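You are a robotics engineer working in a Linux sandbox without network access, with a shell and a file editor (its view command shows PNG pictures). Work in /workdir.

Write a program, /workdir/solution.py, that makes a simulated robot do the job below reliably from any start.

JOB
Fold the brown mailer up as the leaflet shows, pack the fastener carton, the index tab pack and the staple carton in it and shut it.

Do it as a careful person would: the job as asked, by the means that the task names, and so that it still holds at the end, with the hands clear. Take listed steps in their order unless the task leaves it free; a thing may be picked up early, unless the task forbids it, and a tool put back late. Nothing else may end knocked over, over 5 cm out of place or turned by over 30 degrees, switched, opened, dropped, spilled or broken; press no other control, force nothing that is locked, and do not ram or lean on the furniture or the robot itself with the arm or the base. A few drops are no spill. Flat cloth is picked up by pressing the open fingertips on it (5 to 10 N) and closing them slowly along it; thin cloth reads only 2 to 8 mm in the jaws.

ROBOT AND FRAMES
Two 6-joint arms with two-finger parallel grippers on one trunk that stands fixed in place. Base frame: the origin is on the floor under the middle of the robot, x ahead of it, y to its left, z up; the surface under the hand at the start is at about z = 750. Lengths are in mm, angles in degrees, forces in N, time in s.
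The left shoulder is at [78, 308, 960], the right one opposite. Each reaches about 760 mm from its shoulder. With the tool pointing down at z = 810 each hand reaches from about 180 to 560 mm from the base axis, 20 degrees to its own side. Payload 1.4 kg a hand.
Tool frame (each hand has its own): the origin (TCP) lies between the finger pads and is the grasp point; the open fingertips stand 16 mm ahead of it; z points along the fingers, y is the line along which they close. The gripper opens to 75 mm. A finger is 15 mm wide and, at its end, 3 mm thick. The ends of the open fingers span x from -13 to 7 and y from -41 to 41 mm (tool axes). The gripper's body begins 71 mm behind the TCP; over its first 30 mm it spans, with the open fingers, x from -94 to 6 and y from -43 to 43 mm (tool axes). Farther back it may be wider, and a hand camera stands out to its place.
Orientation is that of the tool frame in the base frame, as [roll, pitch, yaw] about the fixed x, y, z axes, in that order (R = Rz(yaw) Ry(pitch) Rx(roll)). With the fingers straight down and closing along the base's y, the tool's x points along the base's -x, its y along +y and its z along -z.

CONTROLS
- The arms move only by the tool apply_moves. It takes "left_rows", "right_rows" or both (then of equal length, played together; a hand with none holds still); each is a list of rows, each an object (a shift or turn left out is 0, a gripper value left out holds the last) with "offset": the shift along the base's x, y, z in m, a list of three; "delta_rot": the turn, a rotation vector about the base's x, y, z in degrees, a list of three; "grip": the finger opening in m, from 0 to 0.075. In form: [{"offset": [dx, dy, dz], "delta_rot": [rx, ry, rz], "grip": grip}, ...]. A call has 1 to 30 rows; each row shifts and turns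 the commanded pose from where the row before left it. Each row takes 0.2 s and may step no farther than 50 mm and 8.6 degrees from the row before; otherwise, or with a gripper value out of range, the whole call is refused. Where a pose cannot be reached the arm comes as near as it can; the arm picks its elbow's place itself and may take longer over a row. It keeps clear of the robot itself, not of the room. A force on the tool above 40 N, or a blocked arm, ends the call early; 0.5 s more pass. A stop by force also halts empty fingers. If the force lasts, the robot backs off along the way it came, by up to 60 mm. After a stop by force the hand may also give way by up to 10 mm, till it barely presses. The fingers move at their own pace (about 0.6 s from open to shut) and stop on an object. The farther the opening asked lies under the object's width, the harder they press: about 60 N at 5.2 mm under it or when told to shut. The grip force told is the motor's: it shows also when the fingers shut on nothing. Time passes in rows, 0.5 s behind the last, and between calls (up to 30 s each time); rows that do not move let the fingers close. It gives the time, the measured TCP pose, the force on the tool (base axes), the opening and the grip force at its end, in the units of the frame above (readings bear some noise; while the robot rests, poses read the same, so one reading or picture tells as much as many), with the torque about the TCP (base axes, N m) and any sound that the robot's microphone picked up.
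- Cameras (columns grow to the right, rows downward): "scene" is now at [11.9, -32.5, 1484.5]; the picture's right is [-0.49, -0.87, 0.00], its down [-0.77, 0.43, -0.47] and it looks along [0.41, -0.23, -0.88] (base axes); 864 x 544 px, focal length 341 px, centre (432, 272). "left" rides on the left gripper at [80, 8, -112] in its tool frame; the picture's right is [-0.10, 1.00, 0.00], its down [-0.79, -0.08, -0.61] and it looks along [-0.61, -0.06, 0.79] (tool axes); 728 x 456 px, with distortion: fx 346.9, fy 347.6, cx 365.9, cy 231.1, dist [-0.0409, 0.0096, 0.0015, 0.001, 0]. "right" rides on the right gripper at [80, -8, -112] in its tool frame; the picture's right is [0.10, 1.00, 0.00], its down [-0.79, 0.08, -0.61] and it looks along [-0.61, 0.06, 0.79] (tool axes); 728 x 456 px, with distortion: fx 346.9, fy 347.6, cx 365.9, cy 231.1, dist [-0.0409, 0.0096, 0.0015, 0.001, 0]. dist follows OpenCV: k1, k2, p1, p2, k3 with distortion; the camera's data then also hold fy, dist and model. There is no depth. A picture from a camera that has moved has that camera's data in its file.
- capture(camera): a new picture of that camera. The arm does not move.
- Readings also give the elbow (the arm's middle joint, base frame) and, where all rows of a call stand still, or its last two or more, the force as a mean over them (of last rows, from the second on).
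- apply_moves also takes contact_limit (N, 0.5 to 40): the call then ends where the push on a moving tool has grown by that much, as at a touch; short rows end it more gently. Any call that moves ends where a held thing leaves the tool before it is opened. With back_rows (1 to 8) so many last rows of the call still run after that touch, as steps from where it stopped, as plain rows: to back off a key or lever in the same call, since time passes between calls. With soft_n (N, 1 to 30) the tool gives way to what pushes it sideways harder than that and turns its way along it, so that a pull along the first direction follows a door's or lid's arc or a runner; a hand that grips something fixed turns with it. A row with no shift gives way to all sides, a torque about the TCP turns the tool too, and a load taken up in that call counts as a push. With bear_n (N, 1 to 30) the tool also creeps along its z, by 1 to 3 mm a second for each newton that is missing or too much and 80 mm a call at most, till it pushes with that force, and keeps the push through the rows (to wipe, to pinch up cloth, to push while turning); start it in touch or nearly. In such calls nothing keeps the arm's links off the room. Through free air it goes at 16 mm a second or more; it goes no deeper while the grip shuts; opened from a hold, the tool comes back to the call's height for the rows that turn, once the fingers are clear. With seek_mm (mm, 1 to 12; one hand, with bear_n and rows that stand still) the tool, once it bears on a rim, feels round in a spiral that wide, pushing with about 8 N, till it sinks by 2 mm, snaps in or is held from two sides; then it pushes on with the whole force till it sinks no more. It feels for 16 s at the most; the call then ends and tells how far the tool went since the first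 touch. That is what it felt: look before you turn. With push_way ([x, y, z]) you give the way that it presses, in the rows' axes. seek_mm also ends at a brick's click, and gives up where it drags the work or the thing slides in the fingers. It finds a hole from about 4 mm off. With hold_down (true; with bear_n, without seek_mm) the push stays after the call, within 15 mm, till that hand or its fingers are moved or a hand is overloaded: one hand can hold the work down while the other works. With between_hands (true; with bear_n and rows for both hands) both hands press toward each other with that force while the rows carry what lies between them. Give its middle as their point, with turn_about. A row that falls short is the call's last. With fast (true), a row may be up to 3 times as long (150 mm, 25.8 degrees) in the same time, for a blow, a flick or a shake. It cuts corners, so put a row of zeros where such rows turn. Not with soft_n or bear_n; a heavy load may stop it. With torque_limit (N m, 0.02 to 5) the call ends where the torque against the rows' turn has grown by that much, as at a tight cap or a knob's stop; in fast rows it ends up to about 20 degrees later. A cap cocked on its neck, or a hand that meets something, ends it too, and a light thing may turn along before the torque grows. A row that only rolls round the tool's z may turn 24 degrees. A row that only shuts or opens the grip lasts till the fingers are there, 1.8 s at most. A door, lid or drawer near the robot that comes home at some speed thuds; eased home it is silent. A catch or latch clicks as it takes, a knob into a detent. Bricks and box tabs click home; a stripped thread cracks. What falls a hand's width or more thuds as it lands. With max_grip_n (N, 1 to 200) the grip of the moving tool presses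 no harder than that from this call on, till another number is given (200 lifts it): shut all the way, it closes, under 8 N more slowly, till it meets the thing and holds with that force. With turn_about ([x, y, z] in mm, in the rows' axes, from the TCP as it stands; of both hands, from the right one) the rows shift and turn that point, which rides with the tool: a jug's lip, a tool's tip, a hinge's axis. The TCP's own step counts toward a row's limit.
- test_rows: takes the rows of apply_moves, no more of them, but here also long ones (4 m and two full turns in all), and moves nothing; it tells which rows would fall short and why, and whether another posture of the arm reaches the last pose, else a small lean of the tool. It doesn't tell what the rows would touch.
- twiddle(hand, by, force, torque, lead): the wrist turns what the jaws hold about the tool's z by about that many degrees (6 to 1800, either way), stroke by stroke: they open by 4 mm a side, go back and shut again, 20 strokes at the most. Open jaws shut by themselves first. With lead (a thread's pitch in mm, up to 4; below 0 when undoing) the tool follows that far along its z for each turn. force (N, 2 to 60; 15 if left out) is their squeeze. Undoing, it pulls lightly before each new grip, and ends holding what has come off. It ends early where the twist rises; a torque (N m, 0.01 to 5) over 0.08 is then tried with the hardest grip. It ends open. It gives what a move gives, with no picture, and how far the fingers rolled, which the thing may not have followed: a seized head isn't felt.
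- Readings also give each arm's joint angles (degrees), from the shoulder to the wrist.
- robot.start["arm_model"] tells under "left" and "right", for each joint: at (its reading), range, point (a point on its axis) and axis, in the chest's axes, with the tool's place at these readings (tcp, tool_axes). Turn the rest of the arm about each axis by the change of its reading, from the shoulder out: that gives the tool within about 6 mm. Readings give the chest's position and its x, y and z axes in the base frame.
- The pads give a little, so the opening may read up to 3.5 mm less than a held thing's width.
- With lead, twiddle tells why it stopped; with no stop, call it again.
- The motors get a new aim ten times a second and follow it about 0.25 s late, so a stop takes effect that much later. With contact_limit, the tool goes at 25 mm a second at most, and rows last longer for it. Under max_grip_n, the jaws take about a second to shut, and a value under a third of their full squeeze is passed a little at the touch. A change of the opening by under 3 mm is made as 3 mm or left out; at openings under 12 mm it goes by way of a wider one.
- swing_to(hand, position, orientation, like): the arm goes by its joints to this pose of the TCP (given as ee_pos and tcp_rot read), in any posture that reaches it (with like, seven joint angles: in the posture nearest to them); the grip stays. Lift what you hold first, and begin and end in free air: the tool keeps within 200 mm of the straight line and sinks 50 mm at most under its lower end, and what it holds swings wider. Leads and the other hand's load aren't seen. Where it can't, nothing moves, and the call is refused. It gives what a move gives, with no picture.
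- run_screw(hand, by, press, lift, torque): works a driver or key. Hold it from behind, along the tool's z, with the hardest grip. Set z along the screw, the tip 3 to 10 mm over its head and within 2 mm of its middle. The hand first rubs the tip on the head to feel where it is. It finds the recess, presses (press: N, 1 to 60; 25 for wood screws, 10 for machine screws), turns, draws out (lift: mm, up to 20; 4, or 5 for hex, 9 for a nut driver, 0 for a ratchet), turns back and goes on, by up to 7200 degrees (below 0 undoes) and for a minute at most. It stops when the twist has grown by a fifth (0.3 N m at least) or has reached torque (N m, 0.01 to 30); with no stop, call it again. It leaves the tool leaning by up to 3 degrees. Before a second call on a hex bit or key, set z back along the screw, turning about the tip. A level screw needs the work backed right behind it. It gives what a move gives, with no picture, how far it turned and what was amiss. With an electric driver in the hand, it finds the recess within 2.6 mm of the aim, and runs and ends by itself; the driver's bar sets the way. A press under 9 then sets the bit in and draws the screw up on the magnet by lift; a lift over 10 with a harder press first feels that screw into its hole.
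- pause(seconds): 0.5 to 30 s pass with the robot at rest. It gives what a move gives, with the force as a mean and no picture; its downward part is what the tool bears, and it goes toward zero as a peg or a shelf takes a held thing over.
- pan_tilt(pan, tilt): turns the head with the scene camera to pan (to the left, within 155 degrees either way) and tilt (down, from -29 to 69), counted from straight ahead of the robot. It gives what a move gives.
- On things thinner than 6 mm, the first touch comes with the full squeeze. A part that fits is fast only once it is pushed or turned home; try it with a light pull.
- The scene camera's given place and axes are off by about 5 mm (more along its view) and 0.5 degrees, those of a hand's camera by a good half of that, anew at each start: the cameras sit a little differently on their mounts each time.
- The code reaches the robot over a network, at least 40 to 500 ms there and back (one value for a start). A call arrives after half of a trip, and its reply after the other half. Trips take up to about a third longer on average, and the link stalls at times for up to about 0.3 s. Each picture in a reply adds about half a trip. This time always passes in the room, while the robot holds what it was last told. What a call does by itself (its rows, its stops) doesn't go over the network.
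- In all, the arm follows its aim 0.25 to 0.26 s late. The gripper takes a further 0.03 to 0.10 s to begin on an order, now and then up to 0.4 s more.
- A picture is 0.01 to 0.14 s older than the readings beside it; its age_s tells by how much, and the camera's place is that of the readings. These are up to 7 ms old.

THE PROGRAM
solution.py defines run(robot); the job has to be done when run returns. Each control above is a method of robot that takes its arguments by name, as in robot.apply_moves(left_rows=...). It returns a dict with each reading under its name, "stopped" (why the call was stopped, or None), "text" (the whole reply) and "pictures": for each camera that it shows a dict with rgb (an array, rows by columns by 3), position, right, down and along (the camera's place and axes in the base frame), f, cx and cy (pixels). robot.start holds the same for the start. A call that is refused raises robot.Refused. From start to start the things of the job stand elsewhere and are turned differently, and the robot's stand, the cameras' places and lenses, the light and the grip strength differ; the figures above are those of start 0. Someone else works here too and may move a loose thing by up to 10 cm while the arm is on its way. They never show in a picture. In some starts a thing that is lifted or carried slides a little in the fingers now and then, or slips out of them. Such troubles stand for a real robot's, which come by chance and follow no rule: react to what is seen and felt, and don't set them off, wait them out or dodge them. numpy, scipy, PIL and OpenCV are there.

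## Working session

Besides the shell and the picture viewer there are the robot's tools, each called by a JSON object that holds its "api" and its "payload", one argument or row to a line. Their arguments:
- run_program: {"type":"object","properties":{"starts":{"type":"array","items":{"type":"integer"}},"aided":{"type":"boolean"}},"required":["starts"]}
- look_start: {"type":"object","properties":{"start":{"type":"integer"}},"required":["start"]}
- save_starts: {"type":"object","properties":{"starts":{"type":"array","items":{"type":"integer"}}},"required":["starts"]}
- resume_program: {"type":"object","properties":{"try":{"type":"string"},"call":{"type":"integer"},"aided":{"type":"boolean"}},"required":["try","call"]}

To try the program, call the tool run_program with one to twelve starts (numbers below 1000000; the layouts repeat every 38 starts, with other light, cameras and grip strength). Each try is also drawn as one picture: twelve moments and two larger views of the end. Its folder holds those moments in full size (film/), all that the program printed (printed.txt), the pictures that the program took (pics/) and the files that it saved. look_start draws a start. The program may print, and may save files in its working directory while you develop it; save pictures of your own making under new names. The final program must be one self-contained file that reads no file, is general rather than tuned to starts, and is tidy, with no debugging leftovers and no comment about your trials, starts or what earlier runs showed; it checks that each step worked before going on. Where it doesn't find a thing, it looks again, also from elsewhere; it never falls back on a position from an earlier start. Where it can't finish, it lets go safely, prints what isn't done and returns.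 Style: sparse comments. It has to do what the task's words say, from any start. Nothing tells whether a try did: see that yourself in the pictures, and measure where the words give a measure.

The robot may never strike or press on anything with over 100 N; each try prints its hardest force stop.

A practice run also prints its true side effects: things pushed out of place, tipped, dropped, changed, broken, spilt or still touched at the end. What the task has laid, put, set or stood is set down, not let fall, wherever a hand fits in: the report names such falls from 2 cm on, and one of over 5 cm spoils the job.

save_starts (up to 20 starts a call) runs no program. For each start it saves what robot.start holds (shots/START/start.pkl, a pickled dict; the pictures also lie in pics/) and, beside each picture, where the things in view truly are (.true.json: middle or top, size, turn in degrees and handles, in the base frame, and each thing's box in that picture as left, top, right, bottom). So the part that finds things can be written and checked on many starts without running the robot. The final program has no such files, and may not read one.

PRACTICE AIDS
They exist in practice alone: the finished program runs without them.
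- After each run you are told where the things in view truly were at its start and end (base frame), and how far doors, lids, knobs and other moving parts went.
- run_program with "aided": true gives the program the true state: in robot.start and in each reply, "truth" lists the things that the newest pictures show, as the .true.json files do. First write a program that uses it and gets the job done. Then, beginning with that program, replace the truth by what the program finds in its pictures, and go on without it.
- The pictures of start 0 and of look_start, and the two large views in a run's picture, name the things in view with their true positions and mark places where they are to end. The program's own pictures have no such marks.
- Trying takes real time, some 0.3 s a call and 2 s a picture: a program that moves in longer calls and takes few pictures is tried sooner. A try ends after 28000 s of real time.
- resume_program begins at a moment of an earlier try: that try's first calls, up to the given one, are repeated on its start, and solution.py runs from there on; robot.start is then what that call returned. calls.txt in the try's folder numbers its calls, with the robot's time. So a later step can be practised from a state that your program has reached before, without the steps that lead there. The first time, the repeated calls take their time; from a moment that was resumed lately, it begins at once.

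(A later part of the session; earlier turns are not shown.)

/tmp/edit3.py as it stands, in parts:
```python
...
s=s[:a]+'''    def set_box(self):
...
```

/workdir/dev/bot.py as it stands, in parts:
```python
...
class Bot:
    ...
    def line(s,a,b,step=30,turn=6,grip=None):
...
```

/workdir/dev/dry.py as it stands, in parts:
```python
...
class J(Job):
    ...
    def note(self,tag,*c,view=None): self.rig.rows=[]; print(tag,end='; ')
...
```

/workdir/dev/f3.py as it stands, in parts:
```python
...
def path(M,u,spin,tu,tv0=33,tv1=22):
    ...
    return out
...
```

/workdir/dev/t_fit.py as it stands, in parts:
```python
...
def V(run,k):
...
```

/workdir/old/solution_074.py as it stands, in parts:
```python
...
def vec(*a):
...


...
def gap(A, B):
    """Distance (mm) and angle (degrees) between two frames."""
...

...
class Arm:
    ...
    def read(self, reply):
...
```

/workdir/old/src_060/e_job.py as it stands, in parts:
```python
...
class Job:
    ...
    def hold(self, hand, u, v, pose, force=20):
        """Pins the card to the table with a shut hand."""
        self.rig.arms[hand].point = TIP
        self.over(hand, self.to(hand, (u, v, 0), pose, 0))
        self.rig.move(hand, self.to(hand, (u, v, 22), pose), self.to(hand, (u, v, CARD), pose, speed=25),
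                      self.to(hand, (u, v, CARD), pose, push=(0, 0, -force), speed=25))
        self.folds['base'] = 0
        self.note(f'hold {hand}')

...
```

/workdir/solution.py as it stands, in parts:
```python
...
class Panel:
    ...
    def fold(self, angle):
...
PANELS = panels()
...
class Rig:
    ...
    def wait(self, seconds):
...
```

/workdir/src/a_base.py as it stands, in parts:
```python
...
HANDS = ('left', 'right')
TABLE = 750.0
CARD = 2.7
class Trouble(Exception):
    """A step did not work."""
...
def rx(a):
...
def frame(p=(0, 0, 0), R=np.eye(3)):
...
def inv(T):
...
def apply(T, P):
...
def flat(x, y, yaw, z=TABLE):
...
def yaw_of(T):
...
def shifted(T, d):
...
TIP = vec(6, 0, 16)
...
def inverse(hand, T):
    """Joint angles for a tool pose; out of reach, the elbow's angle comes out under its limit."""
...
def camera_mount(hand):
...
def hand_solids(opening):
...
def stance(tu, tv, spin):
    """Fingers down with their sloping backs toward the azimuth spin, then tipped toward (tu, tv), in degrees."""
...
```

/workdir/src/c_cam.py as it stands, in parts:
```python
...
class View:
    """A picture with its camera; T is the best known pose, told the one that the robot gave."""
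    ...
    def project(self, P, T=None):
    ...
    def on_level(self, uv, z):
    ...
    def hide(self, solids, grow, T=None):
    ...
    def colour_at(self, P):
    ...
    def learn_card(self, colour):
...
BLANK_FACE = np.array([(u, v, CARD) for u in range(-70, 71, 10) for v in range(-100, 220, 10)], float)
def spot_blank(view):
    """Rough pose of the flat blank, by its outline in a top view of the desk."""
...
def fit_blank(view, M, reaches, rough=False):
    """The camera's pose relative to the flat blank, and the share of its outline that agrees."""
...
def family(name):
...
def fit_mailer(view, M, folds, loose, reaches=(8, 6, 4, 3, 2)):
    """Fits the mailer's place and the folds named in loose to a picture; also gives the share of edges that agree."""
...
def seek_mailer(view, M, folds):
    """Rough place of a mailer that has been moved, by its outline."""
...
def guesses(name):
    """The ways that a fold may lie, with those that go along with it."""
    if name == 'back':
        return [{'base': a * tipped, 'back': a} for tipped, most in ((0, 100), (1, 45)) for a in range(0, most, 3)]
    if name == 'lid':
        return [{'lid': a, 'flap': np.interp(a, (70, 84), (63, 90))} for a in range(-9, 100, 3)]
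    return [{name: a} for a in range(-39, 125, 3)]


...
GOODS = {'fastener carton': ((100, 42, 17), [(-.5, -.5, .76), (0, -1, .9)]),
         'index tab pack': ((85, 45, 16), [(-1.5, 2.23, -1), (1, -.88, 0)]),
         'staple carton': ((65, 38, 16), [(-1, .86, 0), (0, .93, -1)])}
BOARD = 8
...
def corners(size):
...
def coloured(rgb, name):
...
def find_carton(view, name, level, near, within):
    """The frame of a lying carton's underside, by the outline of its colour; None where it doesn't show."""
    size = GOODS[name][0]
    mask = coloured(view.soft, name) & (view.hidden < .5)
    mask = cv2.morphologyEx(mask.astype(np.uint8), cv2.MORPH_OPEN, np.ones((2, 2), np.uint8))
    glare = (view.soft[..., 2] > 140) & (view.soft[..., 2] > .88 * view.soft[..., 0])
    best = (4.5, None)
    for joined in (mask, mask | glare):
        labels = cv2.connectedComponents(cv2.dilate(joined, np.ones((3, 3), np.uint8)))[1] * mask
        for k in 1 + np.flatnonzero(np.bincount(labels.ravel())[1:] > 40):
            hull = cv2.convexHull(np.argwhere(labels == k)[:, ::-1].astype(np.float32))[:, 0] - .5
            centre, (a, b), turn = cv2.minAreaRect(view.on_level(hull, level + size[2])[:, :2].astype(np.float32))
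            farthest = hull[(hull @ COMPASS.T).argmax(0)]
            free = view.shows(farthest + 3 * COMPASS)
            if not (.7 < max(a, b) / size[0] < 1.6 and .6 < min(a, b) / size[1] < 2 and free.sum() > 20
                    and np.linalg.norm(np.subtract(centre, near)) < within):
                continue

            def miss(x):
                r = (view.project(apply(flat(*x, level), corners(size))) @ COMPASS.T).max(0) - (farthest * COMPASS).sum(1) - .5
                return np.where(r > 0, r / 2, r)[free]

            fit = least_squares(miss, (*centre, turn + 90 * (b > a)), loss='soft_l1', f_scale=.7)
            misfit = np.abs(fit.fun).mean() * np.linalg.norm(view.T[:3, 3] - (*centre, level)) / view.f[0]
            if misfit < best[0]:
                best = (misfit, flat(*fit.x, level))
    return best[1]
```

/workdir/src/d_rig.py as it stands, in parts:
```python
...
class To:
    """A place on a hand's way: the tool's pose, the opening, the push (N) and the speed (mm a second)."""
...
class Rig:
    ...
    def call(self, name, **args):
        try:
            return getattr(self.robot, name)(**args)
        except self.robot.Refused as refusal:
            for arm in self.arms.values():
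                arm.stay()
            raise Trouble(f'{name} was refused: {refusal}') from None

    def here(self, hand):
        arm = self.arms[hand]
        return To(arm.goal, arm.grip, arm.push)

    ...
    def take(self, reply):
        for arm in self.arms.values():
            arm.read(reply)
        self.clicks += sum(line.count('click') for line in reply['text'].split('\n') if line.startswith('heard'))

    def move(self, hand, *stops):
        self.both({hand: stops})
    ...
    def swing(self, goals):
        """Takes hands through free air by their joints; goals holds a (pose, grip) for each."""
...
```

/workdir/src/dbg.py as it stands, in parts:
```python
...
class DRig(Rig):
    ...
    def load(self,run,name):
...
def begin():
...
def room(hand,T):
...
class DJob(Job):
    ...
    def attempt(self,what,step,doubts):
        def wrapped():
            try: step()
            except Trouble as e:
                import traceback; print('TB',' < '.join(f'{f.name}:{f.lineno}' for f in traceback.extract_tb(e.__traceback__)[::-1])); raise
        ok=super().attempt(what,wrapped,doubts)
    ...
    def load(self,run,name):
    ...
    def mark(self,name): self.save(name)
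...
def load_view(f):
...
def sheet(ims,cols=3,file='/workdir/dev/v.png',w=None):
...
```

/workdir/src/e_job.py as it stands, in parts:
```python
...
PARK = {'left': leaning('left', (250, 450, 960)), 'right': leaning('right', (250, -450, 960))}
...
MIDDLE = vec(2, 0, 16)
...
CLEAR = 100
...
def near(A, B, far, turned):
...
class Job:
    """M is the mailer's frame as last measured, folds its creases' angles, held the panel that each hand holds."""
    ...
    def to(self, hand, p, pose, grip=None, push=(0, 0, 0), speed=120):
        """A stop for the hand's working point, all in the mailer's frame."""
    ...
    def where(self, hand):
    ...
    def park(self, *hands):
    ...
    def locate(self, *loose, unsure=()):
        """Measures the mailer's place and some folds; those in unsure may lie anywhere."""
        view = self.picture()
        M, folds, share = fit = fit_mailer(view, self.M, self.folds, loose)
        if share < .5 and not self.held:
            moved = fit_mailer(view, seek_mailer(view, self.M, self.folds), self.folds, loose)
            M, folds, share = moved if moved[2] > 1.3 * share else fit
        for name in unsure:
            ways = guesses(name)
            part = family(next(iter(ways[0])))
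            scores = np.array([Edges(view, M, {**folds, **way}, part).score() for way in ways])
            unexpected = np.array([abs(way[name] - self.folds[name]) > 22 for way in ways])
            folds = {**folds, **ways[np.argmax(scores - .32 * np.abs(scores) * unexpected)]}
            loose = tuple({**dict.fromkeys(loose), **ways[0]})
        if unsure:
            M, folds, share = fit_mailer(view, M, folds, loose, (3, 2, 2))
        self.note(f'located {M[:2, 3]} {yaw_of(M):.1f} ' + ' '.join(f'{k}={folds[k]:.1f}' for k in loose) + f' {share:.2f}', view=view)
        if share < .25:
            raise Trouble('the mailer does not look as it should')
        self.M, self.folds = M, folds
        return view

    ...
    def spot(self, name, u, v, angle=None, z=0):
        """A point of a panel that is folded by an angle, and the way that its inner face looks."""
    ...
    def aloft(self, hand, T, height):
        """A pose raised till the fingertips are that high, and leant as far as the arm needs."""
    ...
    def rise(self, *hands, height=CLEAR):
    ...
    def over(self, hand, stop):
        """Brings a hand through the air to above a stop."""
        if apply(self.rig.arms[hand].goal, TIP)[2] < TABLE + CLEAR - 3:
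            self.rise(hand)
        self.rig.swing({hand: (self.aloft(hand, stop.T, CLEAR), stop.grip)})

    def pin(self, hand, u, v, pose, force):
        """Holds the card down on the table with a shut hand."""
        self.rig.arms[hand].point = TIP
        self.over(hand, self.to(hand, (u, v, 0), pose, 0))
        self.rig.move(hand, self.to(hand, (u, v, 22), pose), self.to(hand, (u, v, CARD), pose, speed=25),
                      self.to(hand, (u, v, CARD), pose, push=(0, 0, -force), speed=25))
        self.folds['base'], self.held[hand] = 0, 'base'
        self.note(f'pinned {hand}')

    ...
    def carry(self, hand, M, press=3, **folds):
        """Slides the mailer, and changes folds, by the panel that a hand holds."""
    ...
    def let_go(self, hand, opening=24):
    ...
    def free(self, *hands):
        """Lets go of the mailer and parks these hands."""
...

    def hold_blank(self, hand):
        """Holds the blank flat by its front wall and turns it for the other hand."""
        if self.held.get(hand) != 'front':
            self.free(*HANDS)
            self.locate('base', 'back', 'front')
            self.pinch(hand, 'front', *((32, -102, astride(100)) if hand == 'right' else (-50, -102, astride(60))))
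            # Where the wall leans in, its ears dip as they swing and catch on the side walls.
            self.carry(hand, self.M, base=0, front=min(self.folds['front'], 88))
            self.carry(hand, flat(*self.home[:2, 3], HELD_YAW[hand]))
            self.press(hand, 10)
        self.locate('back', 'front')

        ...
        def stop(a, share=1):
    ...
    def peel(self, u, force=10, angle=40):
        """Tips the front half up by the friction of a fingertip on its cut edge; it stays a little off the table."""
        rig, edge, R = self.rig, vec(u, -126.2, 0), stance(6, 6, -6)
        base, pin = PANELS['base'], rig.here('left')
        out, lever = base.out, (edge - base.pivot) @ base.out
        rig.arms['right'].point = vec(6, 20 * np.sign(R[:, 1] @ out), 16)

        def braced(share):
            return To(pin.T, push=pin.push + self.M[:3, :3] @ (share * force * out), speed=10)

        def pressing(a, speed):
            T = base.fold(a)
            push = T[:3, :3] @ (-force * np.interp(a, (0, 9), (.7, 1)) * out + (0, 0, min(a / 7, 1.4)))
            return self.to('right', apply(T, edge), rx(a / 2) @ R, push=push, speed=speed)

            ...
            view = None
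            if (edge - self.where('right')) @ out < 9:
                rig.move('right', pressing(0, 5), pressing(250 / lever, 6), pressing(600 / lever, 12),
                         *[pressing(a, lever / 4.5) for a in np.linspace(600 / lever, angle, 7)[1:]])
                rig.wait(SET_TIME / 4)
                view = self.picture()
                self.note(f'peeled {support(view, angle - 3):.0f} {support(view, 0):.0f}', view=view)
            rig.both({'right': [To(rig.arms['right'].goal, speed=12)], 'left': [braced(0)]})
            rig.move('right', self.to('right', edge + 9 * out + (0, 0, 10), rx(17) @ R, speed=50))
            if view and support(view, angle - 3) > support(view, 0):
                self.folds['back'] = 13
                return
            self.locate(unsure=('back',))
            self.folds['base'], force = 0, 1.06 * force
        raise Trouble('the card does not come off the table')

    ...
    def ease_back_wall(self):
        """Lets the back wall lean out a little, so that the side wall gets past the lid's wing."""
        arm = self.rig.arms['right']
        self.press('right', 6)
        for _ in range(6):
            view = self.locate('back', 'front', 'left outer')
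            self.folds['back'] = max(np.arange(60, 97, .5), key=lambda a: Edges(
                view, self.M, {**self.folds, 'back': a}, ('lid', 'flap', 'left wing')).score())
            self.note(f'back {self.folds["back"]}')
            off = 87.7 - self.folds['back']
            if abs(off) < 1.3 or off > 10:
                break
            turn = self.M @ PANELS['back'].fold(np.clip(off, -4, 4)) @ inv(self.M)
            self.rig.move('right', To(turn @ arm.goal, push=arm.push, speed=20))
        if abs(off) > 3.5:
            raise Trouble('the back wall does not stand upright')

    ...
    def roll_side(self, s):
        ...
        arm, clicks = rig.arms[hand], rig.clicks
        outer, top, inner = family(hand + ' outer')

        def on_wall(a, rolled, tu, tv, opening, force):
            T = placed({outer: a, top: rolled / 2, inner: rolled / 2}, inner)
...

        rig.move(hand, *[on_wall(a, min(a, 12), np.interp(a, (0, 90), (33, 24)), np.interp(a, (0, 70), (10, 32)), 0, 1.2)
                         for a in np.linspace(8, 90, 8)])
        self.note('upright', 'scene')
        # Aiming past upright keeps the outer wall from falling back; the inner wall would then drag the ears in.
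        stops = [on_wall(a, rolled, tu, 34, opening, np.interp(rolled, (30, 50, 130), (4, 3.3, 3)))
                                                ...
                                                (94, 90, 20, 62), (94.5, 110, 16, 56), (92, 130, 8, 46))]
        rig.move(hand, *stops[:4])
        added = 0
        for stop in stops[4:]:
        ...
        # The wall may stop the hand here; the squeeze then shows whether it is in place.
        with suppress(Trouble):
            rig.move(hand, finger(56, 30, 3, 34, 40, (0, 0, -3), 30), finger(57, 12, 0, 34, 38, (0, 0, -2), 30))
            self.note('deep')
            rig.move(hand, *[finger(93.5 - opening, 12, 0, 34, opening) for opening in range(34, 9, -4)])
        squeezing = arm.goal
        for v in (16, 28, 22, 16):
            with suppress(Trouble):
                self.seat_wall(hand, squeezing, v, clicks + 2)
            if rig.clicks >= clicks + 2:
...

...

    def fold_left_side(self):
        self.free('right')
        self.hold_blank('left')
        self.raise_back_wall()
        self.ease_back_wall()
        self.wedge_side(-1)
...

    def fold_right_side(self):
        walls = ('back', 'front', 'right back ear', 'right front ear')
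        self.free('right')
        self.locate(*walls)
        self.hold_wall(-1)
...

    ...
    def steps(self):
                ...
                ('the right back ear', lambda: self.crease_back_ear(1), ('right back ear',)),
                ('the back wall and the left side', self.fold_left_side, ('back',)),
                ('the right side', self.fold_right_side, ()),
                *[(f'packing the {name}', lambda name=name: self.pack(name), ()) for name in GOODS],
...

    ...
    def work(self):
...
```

```bash
cd /workdir && cat > dev/t_c.py <<'E'
import sys,json; sys.path.insert(0,'/workdir/src')
from dbg import *
ims=[]
for k in (534,539,543,546,604,608):
    f=f'/workdir/runs/074_start208/pics/{k:03d}_left'
    d=json.load(open(f+'.json')); d['rgb']=np.array(Image.open(f+'.png').convert('RGB')); v=View('left',d)
    v.hide(hand_solids(75 if k in (534,543,604) else 63),12,camera_mount('left'))
    C=find_carton(v,'index tab pack',TABLE+BOARD,(375,190),150)
    im=v.rgb.copy(); m=coloured(v.soft,'index tab pack').astype(np.uint8)
    cv2.drawContours(im,cv2.findContours(m,cv2.RETR_EXTERNAL,cv2.CHAIN_APPROX_NONE)[0],-1,(255,0,0),1)
    if C is not None:
        print(k,C[:2,3],yaw_of(C)); cv2.polylines(im,[cv2.convexHull(v.project(apply(C,corners(GOODS['index tab pack'][0]))).astype(np.int32))],True,(0,0,255),1)
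    ims.append(im[40:400,130:600])
sheet(ims,3,w=470)
E
python3 dev/t_c.py
```

```text
534 [380.2 162.6] 86.142455945258
539 [383.2 175.1] 82.2930002127443
543 [384.4 159.9] 85.36452633660153
546 [383.7 176.9] 83.64380143141933
604 [383.6 175.3] 82.90220611937697
608 [384.6 159.8] 84.88302354548962
```

View /workdir/dev/v.png

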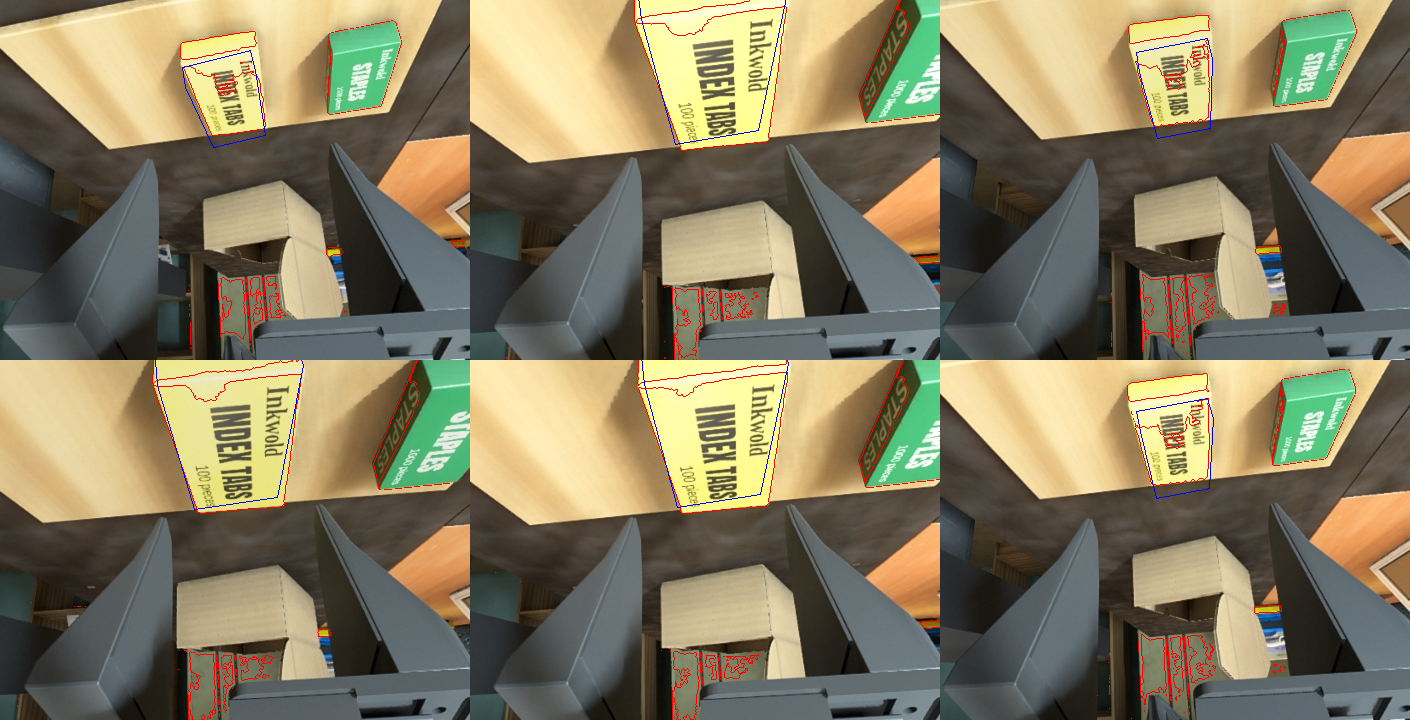

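```bash
cd /workdir && python3 - <<'E'
import re
p='src/c_cam.py'; s=open(p).read()
old="""    for joined in (mask, mask | glare):
        labels = cv2.connectedComponents(cv2.dilate(joined, np.ones((3, 3), np.uint8)))[1] * mask
"""
new="""    for joined, bridge in ((mask, 3), (mask | glare, 3), (mask, 9), (mask, 19)):
        labels = cv2.connectedComponents(cv2.dilate(joined, np.ones((bridge, bridge), np.uint8)))[1] * mask
"""
assert old in s; open(p,'w').write(s.replace(old,new))
E
cat > dev/t_c2.py <<'E'
import sys,glob,importlib.util; sys.path.insert(0,'/workdir/src')
from dbg import *
sp=importlib.util.spec_from_file_location('o','/workdir/old/solution_074.py'); o=importlib.util.module_from_spec(sp); sp.loader.exec_module(o)
n=0; ch=0
for f in sorted(glob.glob('/workdir/runs/06[69]_*/v_*_left.pkl')+glob.glob('/workdir/runs/07[35]_*/v_*_left.pkl')):
    if 'carton' not in f and 'hover' not in f: continue
    v,t,M,_=load_view(f)
    for name in GOODS:
        if name not in t or t[name]['centre'][2]>767 or t[name]['centre'][1]<50: continue
        c=vec(*t[name]['centre'][:2])
        if np.hypot(*(v.on_level([[366,120]],766)[0,:2]-c))>75: continue
        a,b=(m(v,name,TABLE+BOARD,c,150) for m in (o.find_carton,find_carton)); n+=1
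        e=[None if x is None else (x[:2,3]-c).round() for x in (a,b)]
        if (a is None)!=(b is None) or (a is not None and gap(a,b)[0]>2): ch+=1; print(f[14:-9],name[:5],*e)
print(n,ch)
E
python3 dev/t_c2.py | tail -30; python3 dev/t_c.py
```

```text
075_start208/v_402_carton index [-18. -14.] [-15.   5.]
286 1
534 [384.5 180.5] 85.26688702307644
539 [383.2 175.1] 82.2930002127443
543 [385.2 181.1] 85.64939642367095
546 [383.7 176.9] 83.64380143141933
604 [383.6 175.3] 82.90220611937697
608 [385.1 181.3] 85.66284005629306
```

```bash
cd /workdir && cat > dev/t_a.py <<'E'
import sys; sys.path.insert(0,'/workdir/src'); sys.path.insert(0,'/workdir/dev')
from dbg import *
from t_fit import V
job=Job(None); job.M=flat(398,-231,-92)
for lean in (30,38,46,54):
    R=stance(0,lean,90); T=job.M@frame(vec(91,30,37)-R@MIDDLE,R); T2=shifted(T,-35*T[:3,2])
    o=[f'{lean}: q{inverse("right",T).round()} room {room("right",T):.0f} {room("right",T2):.0f}']
    for h in (100,150):
        A=job.aloft('right',T2,h); o.append(f'h{h} q{inverse("right",A).round()} turned {gap(A,T2)[1]:.0f} room {room("right",A):.0f}')
    print(*o)
run='074_start205'; v=V(run,87); seen,a=fit_blank(v,spot_blank(v),(8,5,3,2)); X=v.T@inv(seen); M=flat(X[0,3],X[1,3],yaw_of(X)); err=inv(v.told)@M@seen
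job.card=v.colour_at(apply(X,BLANK_FACE)); job.note=lambda t,**k:print(t)
def pic(k):
    def f():
        v=V(run,k); v.T=v.told@err; v.learn_card(job.card); return v
    job.picture=f
job.folds.update(back=88,front=88,lid=-1.2,**{'left outer':5},**{f'{s} {e} ear':93 for s in ('left','right') for e in ('front','back')})
pic(288); job.locate('back','front','left outer'); pic(297); job.locate('back','front','left outer')
job.folds['back']=76
for k in (306,319):
    pic(k)
    try: job.locate(unsure=('back',)); job.locate('base','back','front')
    except Trouble as e: print(e)
E
python3 dev/t_a.py
```

```text
30: q[ -4.  18. 131.   1.  89.  -2.] room 105 87 h100 q[ -4.   5. 129.  16.  89.  -2.] turned 0 room 94 h150 q[ -4.  -0. 122.  28.  89.  -2.] turned 0 room 122
38: q[ -4.  15. 141. -13.  89.  -2.] room 97 75 h100 q[ -4.  -1. 139.   4.  89.  -2.] turned 0 room 77 h150 q[ -4.  -7. 132.  18.  89.  -2.] turned 0 room 98
46: q[ -4.  14. 149. -29.  88.  -2.] room 91 66 h100 q[ -4.  -6. 149.  -9.  88.  -2.] turned 0 room 66 h150 q[ -4. -14. 141.   6.  88.  -2.] turned 0 room 78
54: q[ -4.  17. 156. -48.  88.  -1.] room 89 61 h100 q[ -5.  -9. 158. -23.  88.  -2.] turned 0 room 61 h150 q[ -5. -19. 151.  -6.  88.  -2.] turned 0 room 64
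located [ 400.7 -230.3] -93.7 back=88.7 front=85.9 left outer=0.9 0.65
located [ 396.1 -234.9] -95.7 back=73.1 front=86.8 left outer=7.1 0.65
located [ 385.2 -336.4] -86.9 base=-1.3 back=86.1 0.26
located [ 392.6 -336.7] -87.2 base=-18.6 back=75.5 front=86.0 0.30
located [ 347.  -377.2] -64.2 base=2.2 back=35.7 0.77
located [ 347.4 -377.8] -64.2 base=-0.1 back=33.2 front=89.4 0.81
```

```bash
cd /workdir && python3 - <<'E'
def sub(p,*pairs):
    s=open(p).read()
    for a,b in pairs:
        assert s.count(a)==1,(s.count(a),a)
        s=s.replace(a,b)
    open(p,'w').write(s)
sub('src/d_rig.py',
("""            return getattr(self.robot, name)(**args)
""","""            reply = getattr(self.robot, name)(**args)
"""),
("""            raise Trouble(f'{name} was refused: {refusal}') from None
""","""            raise Trouble(f'{name} was refused: {refusal}') from None
        self.clicks += sum(line.count('click') for line in reply['text'].split('\\n') if line.startswith('heard'))
        return reply
"""),
("""            arm.read(reply)
        self.clicks += sum(line.count('click') for line in reply['text'].split('\\n') if line.startswith('heard'))
""","""            arm.read(reply)
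"""))
sub('src/c_cam.py',
("for tipped, most in ((0, 100), (1, 45))","for tipped, most in ((0, 100), (1, 60))"),
("""    if name == 'lid':
        return [{'lid'""","""    if name.endswith('outer'):
        return [dict(zip(family(name), way)) for way in ((0, 0, 0), (6, 3, 3), (25, 5, 5), (50, 5, 5), (50, 55, 60), (90, 90, 90))]
    if name == 'lid':
        return [{'lid'"""))
sub('src/e_job.py',
("""        M, folds, share = fit = fit_mailer(view, self.M, self.folds, loose)
        if share < .5 and not self.held:
            moved = fit_mailer(view, seek_mailer(view, self.M, self.folds), self.folds, loose)
            M, folds, share = moved if moved[2] > 1.3 * share else fit
""","""        M, folds, share = fit_mailer(view, self.M, self.folds, loose)
        if share < .5 and not self.held:
            best = 1.3 * share
            for way in [{}] + [way for name in unsure[:1] for way in guesses(name)[::4]]:
                tried = {**self.folds, **way}
                moved = fit_mailer(view, seek_mailer(view, self.M, tried), tried, tuple({**dict.fromkeys(loose), **way}))
                if moved[2] > best:
                    M, folds, share = moved
                    best = share
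"""),
("self.rig.swing({hand: (self.aloft(hand, stop.T, CLEAR), stop.grip)})","self.rig.swing({hand: (self.aloft(hand, shifted(stop.T, (0, 0, 22)), CLEAR), stop.grip)})"),
("vec(u, -126.2, 0), stance(6, 6, -6)","vec(u, -126.2, 0), stance(6, 13, -6)"),
("rx(a / 2) @ R, push=push","rx(a / 3) @ R, push=push"),
("rx(17) @ R, speed=50","rx(10) @ R, speed=50"),
("            self.folds['base'], force = 0, 1.06 * force\n","            self.folds['base'] = 0\n"),
("""    def hold_blank(self, hand):
        \"\"\"Holds the blank flat by its front wall and turns it for the other hand.\"\"\"
        if self.held.get(hand) != 'front':
            self.free(*HANDS)
            self.locate('base', 'back', 'front')
""","""    def tip_back(self):
        \"\"\"Presses a mailer that has tipped over onto its lid back down by its right side.\"\"\"
        self.rig.arms['right'].point = TIP
        stops = [self.to('right', self.spot('base', 140, 0, share * self.folds['base'], z)[0], (0, 8, 90), 0, speed=30)
                 for share, z in ((1, 25), (1, CARD), (.6, CARD), (.3, CARD), (0, CARD), (0, CARD), (0, 25))]
        self.over('right', stops[0])
        self.rig.move('right', *stops)
        self.folds['base'] = 0
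        self.rise('right')
        self.park('right')
        self.locate(unsure=('back',))

    def hold_blank(self, hand):
        \"\"\"Holds the blank flat by its front wall and turns it for the other hand.\"\"\"
        if self.held.get(hand) != 'front':
            self.free(*HANDS)
            self.locate('base', 'back', 'front')
            if self.folds['base'] > 27:
                self.tip_back()
            if hand == 'left' and self.M[1, 3] < self.home[1, 3] - 30:
                self.hold_blank('right')
                self.free('right')
                self.locate('base', 'back', 'front')
"""),
("np.arange(60, 97, .5)","np.arange(30, 97, .5)"),
("""        if abs(off) > 3.5:
            raise Trouble""","""        if abs(off) > 3.5 or arm.opening < .5:
            if arm.opening > .5:
                # Let go upright, the wall would fling the mailer over onto its lid.
                self.carry('right', self.M, press=2, back=min(self.folds['back'], 52))
            raise Trouble"""),
("""    def fold_left_side(self):
        self.free('right')
""","""    def fold_left_side(self):
        if self.folds['left inner'] > 80:
            return
        self.free('right')
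"""),
("""    def fold_right_side(self):
        walls""","""    def fold_right_side(self):
        if self.folds['right inner'] > 80:
            return
        walls"""),
("self.fold_left_side, ('back',)),","self.fold_left_side, ('back', 'left outer')),"),
("self.fold_right_side, ()),","self.fold_right_side, ('right outer',)),"),
("""            with suppress(Trouble):
                if not near(arm.goal, PARK[hand], 3, 2):
                    self.let_go(hand, np.clip(arm.opening + 16, 24, 75))
                    aside = s * max(170 - s * self.where(hand)[0], 0) * self.M[:3, 0]
                    rig.move(hand, To(self.aloft(hand, shifted(arm.goal, aside), CLEAR)))
            with suppress(Trouble):
""","""            if near(arm.goal, PARK[hand], 3, 2):
                continue
            with suppress(Trouble):
                self.let_go(hand, np.clip(arm.opening + 16, 24, 75))
            with suppress(Trouble):
                # Till a side holds the back wall up, the mailer may tip and lift its front wall high.
                self.rise(hand, height=CLEAR if self.folds['left inner'] > 80 else 150)
            with suppress(Trouble):
                aside = s * max(170 - s * self.where(hand)[0], 0) * self.M[:3, 0]
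                rig.move(hand, To(self.aloft(hand, shifted(arm.goal, aside), CLEAR)))
            with suppress(Trouble):
"""))
E
grep -n "right outer'\]" src/e_job.py; time python3 dev/t_a.py | tail -6
```

```text
312:            if name == 'front' and self.folds['right outer']:
located [ 400.7 -230.3] -93.7 back=88.7 front=85.9 left outer=0.9 0.65
located [ 396.1 -234.9] -95.7 back=73.1 front=86.8 left outer=7.1 0.65
located [ 329.2 -341. ] -86.9 base=39.3 back=40.3 0.77
located [ 329.2 -341. ] -86.9 base=39.3 back=40.3 front=87.0 0.77
located [ 347.2 -377.3] -64.2 base=1.6 back=35.1 0.79
located [ 347.4 -377.8] -64.2 base=-0.1 back=33.2 front=89.4 0.81
real	0m11.746s
user	0m12.231s
sys	0m0.585s
```

```bash
cd /workdir && python3 - <<'E'
exec(open('/dev/stdin').read()) if 0 else None
def sub(p,*pairs):
    s=open(p).read()
    for a,b in pairs:
        assert s.count(a)==1,(s.count(a),a)
        s=s.replace(a,b)
    open(p,'w').write(s)
open('dev/sub.py','w').write('''def sub(p,*pairs):
    s=open(p).read()
    for a,b in pairs:
        assert s.count(a)==1,(s.count(a),a)
        s=s.replace(a,b)
    open(p,'w').write(s)
''')
sub('src/e_job.py',
("self.folds['right outer']:","self.folds['right inner'] > 80:"),
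("""        rig.arms[hand].point = TIP
        held, before =""","""        rig.arms[hand].point = TIP
        if self.folds[hand + ' top'] > 30:
            return
        held, before ="""),
("""        rig.move(hand, *[on_wall(a, min(a, 12), np.interp(a, (0, 90), (33, 24)), np.interp(a, (0, 70), (10, 32)), 0, 1.2)
                         for a in np.linspace(8, 90, 8)])
        self.note('upright', 'scene')
""",""),
("""        rig.move(hand, *stops[:4])
""","""        if self.folds[top] > 30:
            # A side that has sprung open again is gathered up from outside.
            beside = To(shifted(stops[4].T, s * 52 * self.M[:3, 0]), stops[4].grip, speed=60)
            self.over(hand, beside)
            rig.move(hand, beside)
            self.note('beside', 'scene')
            rig.move(hand, To(stops[4].T, speed=30))
            self.note('gathered', 'scene')
        else:
            rig.move(hand, *[on_wall(a, min(a, 12), np.interp(a, (0, 90), (33, 24)), np.interp(a, (0, 70), (10, 32)), 0, 1.2)
                             for a in np.linspace(8, 90, 8)])
            self.note('upright', 'scene')
            rig.move(hand, *stops[:4])
"""))
E
cat > dev/x_fault.py <<'E'
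import sys; sys.path.insert(0,'/workdir/src')
from dbg import *
import traceback
FAULT={120:'out',121:'pivot',122:'deafL',123:'curlR',124:'curlL',125:'shove'}
class F(DJob):
    fault=None
    def hit(self,name):
        if self.fault==name: self.fault=None; print('FAULT',name); self.mark('fault'); return True
    def steps(self): return super().steps()[:8-self.first]
    def wedge_side(self,s):
        super().wedge_side(s); a=self.rig.arms['right']
        if s<0 and self.hit('out'):
            self.rig.move('right',*[To(a.goal,14,a.push,300)]*6); self.rig.move('right',*[To(a.goal,0,a.push,300)]*4); self.note('slipped','scene')
        if s<0 and self.hit('pivot'):
            self.rig.move('right',To(self.M@PANELS['back'].fold(-14)@inv(self.M)@a.goal,push=a.push,speed=40))
    def seat_wall(self,hand,*a):
        if self.hit('curl'+hand[0].upper()): self.rig.move(hand,*[To(a[0],0)]*6); self.rig.wait(20); self.rig.move(hand,*[To(a[0],24)]*3); self.rig.clicks=-9; self.dead=True
        if getattr(self,'dead',0): return
        super().seat_wall(hand,*a)
        if hand=='left' and self.rig.clicks>=2 and self.hit('deafL'): self.rig.clicks=-9; self.dead=True
    def back_off(self):
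        self.dead=False; super().back_off(); self.note('backed','scene')
    def fold_left_side(self):
        if self.hit('shove'):
            self.free(*HANDS); self.hold_blank('right'); M=self.M; self.carry('right',flat(M[0,3]-20,M[1,3]-90,yaw_of(M)+10)); self.free('right'); self.M=M
        super().fold_left_side()
def run(robot):
    begin(); job=F(DRig(robot)); job.fault=FAULT[int(os.getcwd().split('start')[1])]
    try: job.work()
    except Exception as e:
        print('TB',' < '.join(f'{f.name}:{f.lineno}' for f in traceback.extract_tb(e.__traceback__)[::-1]),repr(e)); job.note('FAILED','scene')
E
python3 dev/dry.py 2>&1 | tail -3; cp dev/x_fault.py solution.py
```

```text
## shutting the lid
above; pushed; lid 5.0 0.0 0.0; lid 11.0 0.0 0.0; lid 17.0 0.0 0.0; lid 23.0 0.0 0.0; lid 29.0 0.0 0.0; lid 35.0 0.0 0.0; lid 41.0 0.0 0.0; lid 47.0 0.0 0.0; lid 53.0 0.0 0.0; lid 59.0 0.0 0.0; lid 65.0 0.0 0.0; entered; tucked; down; pressed; {}
```

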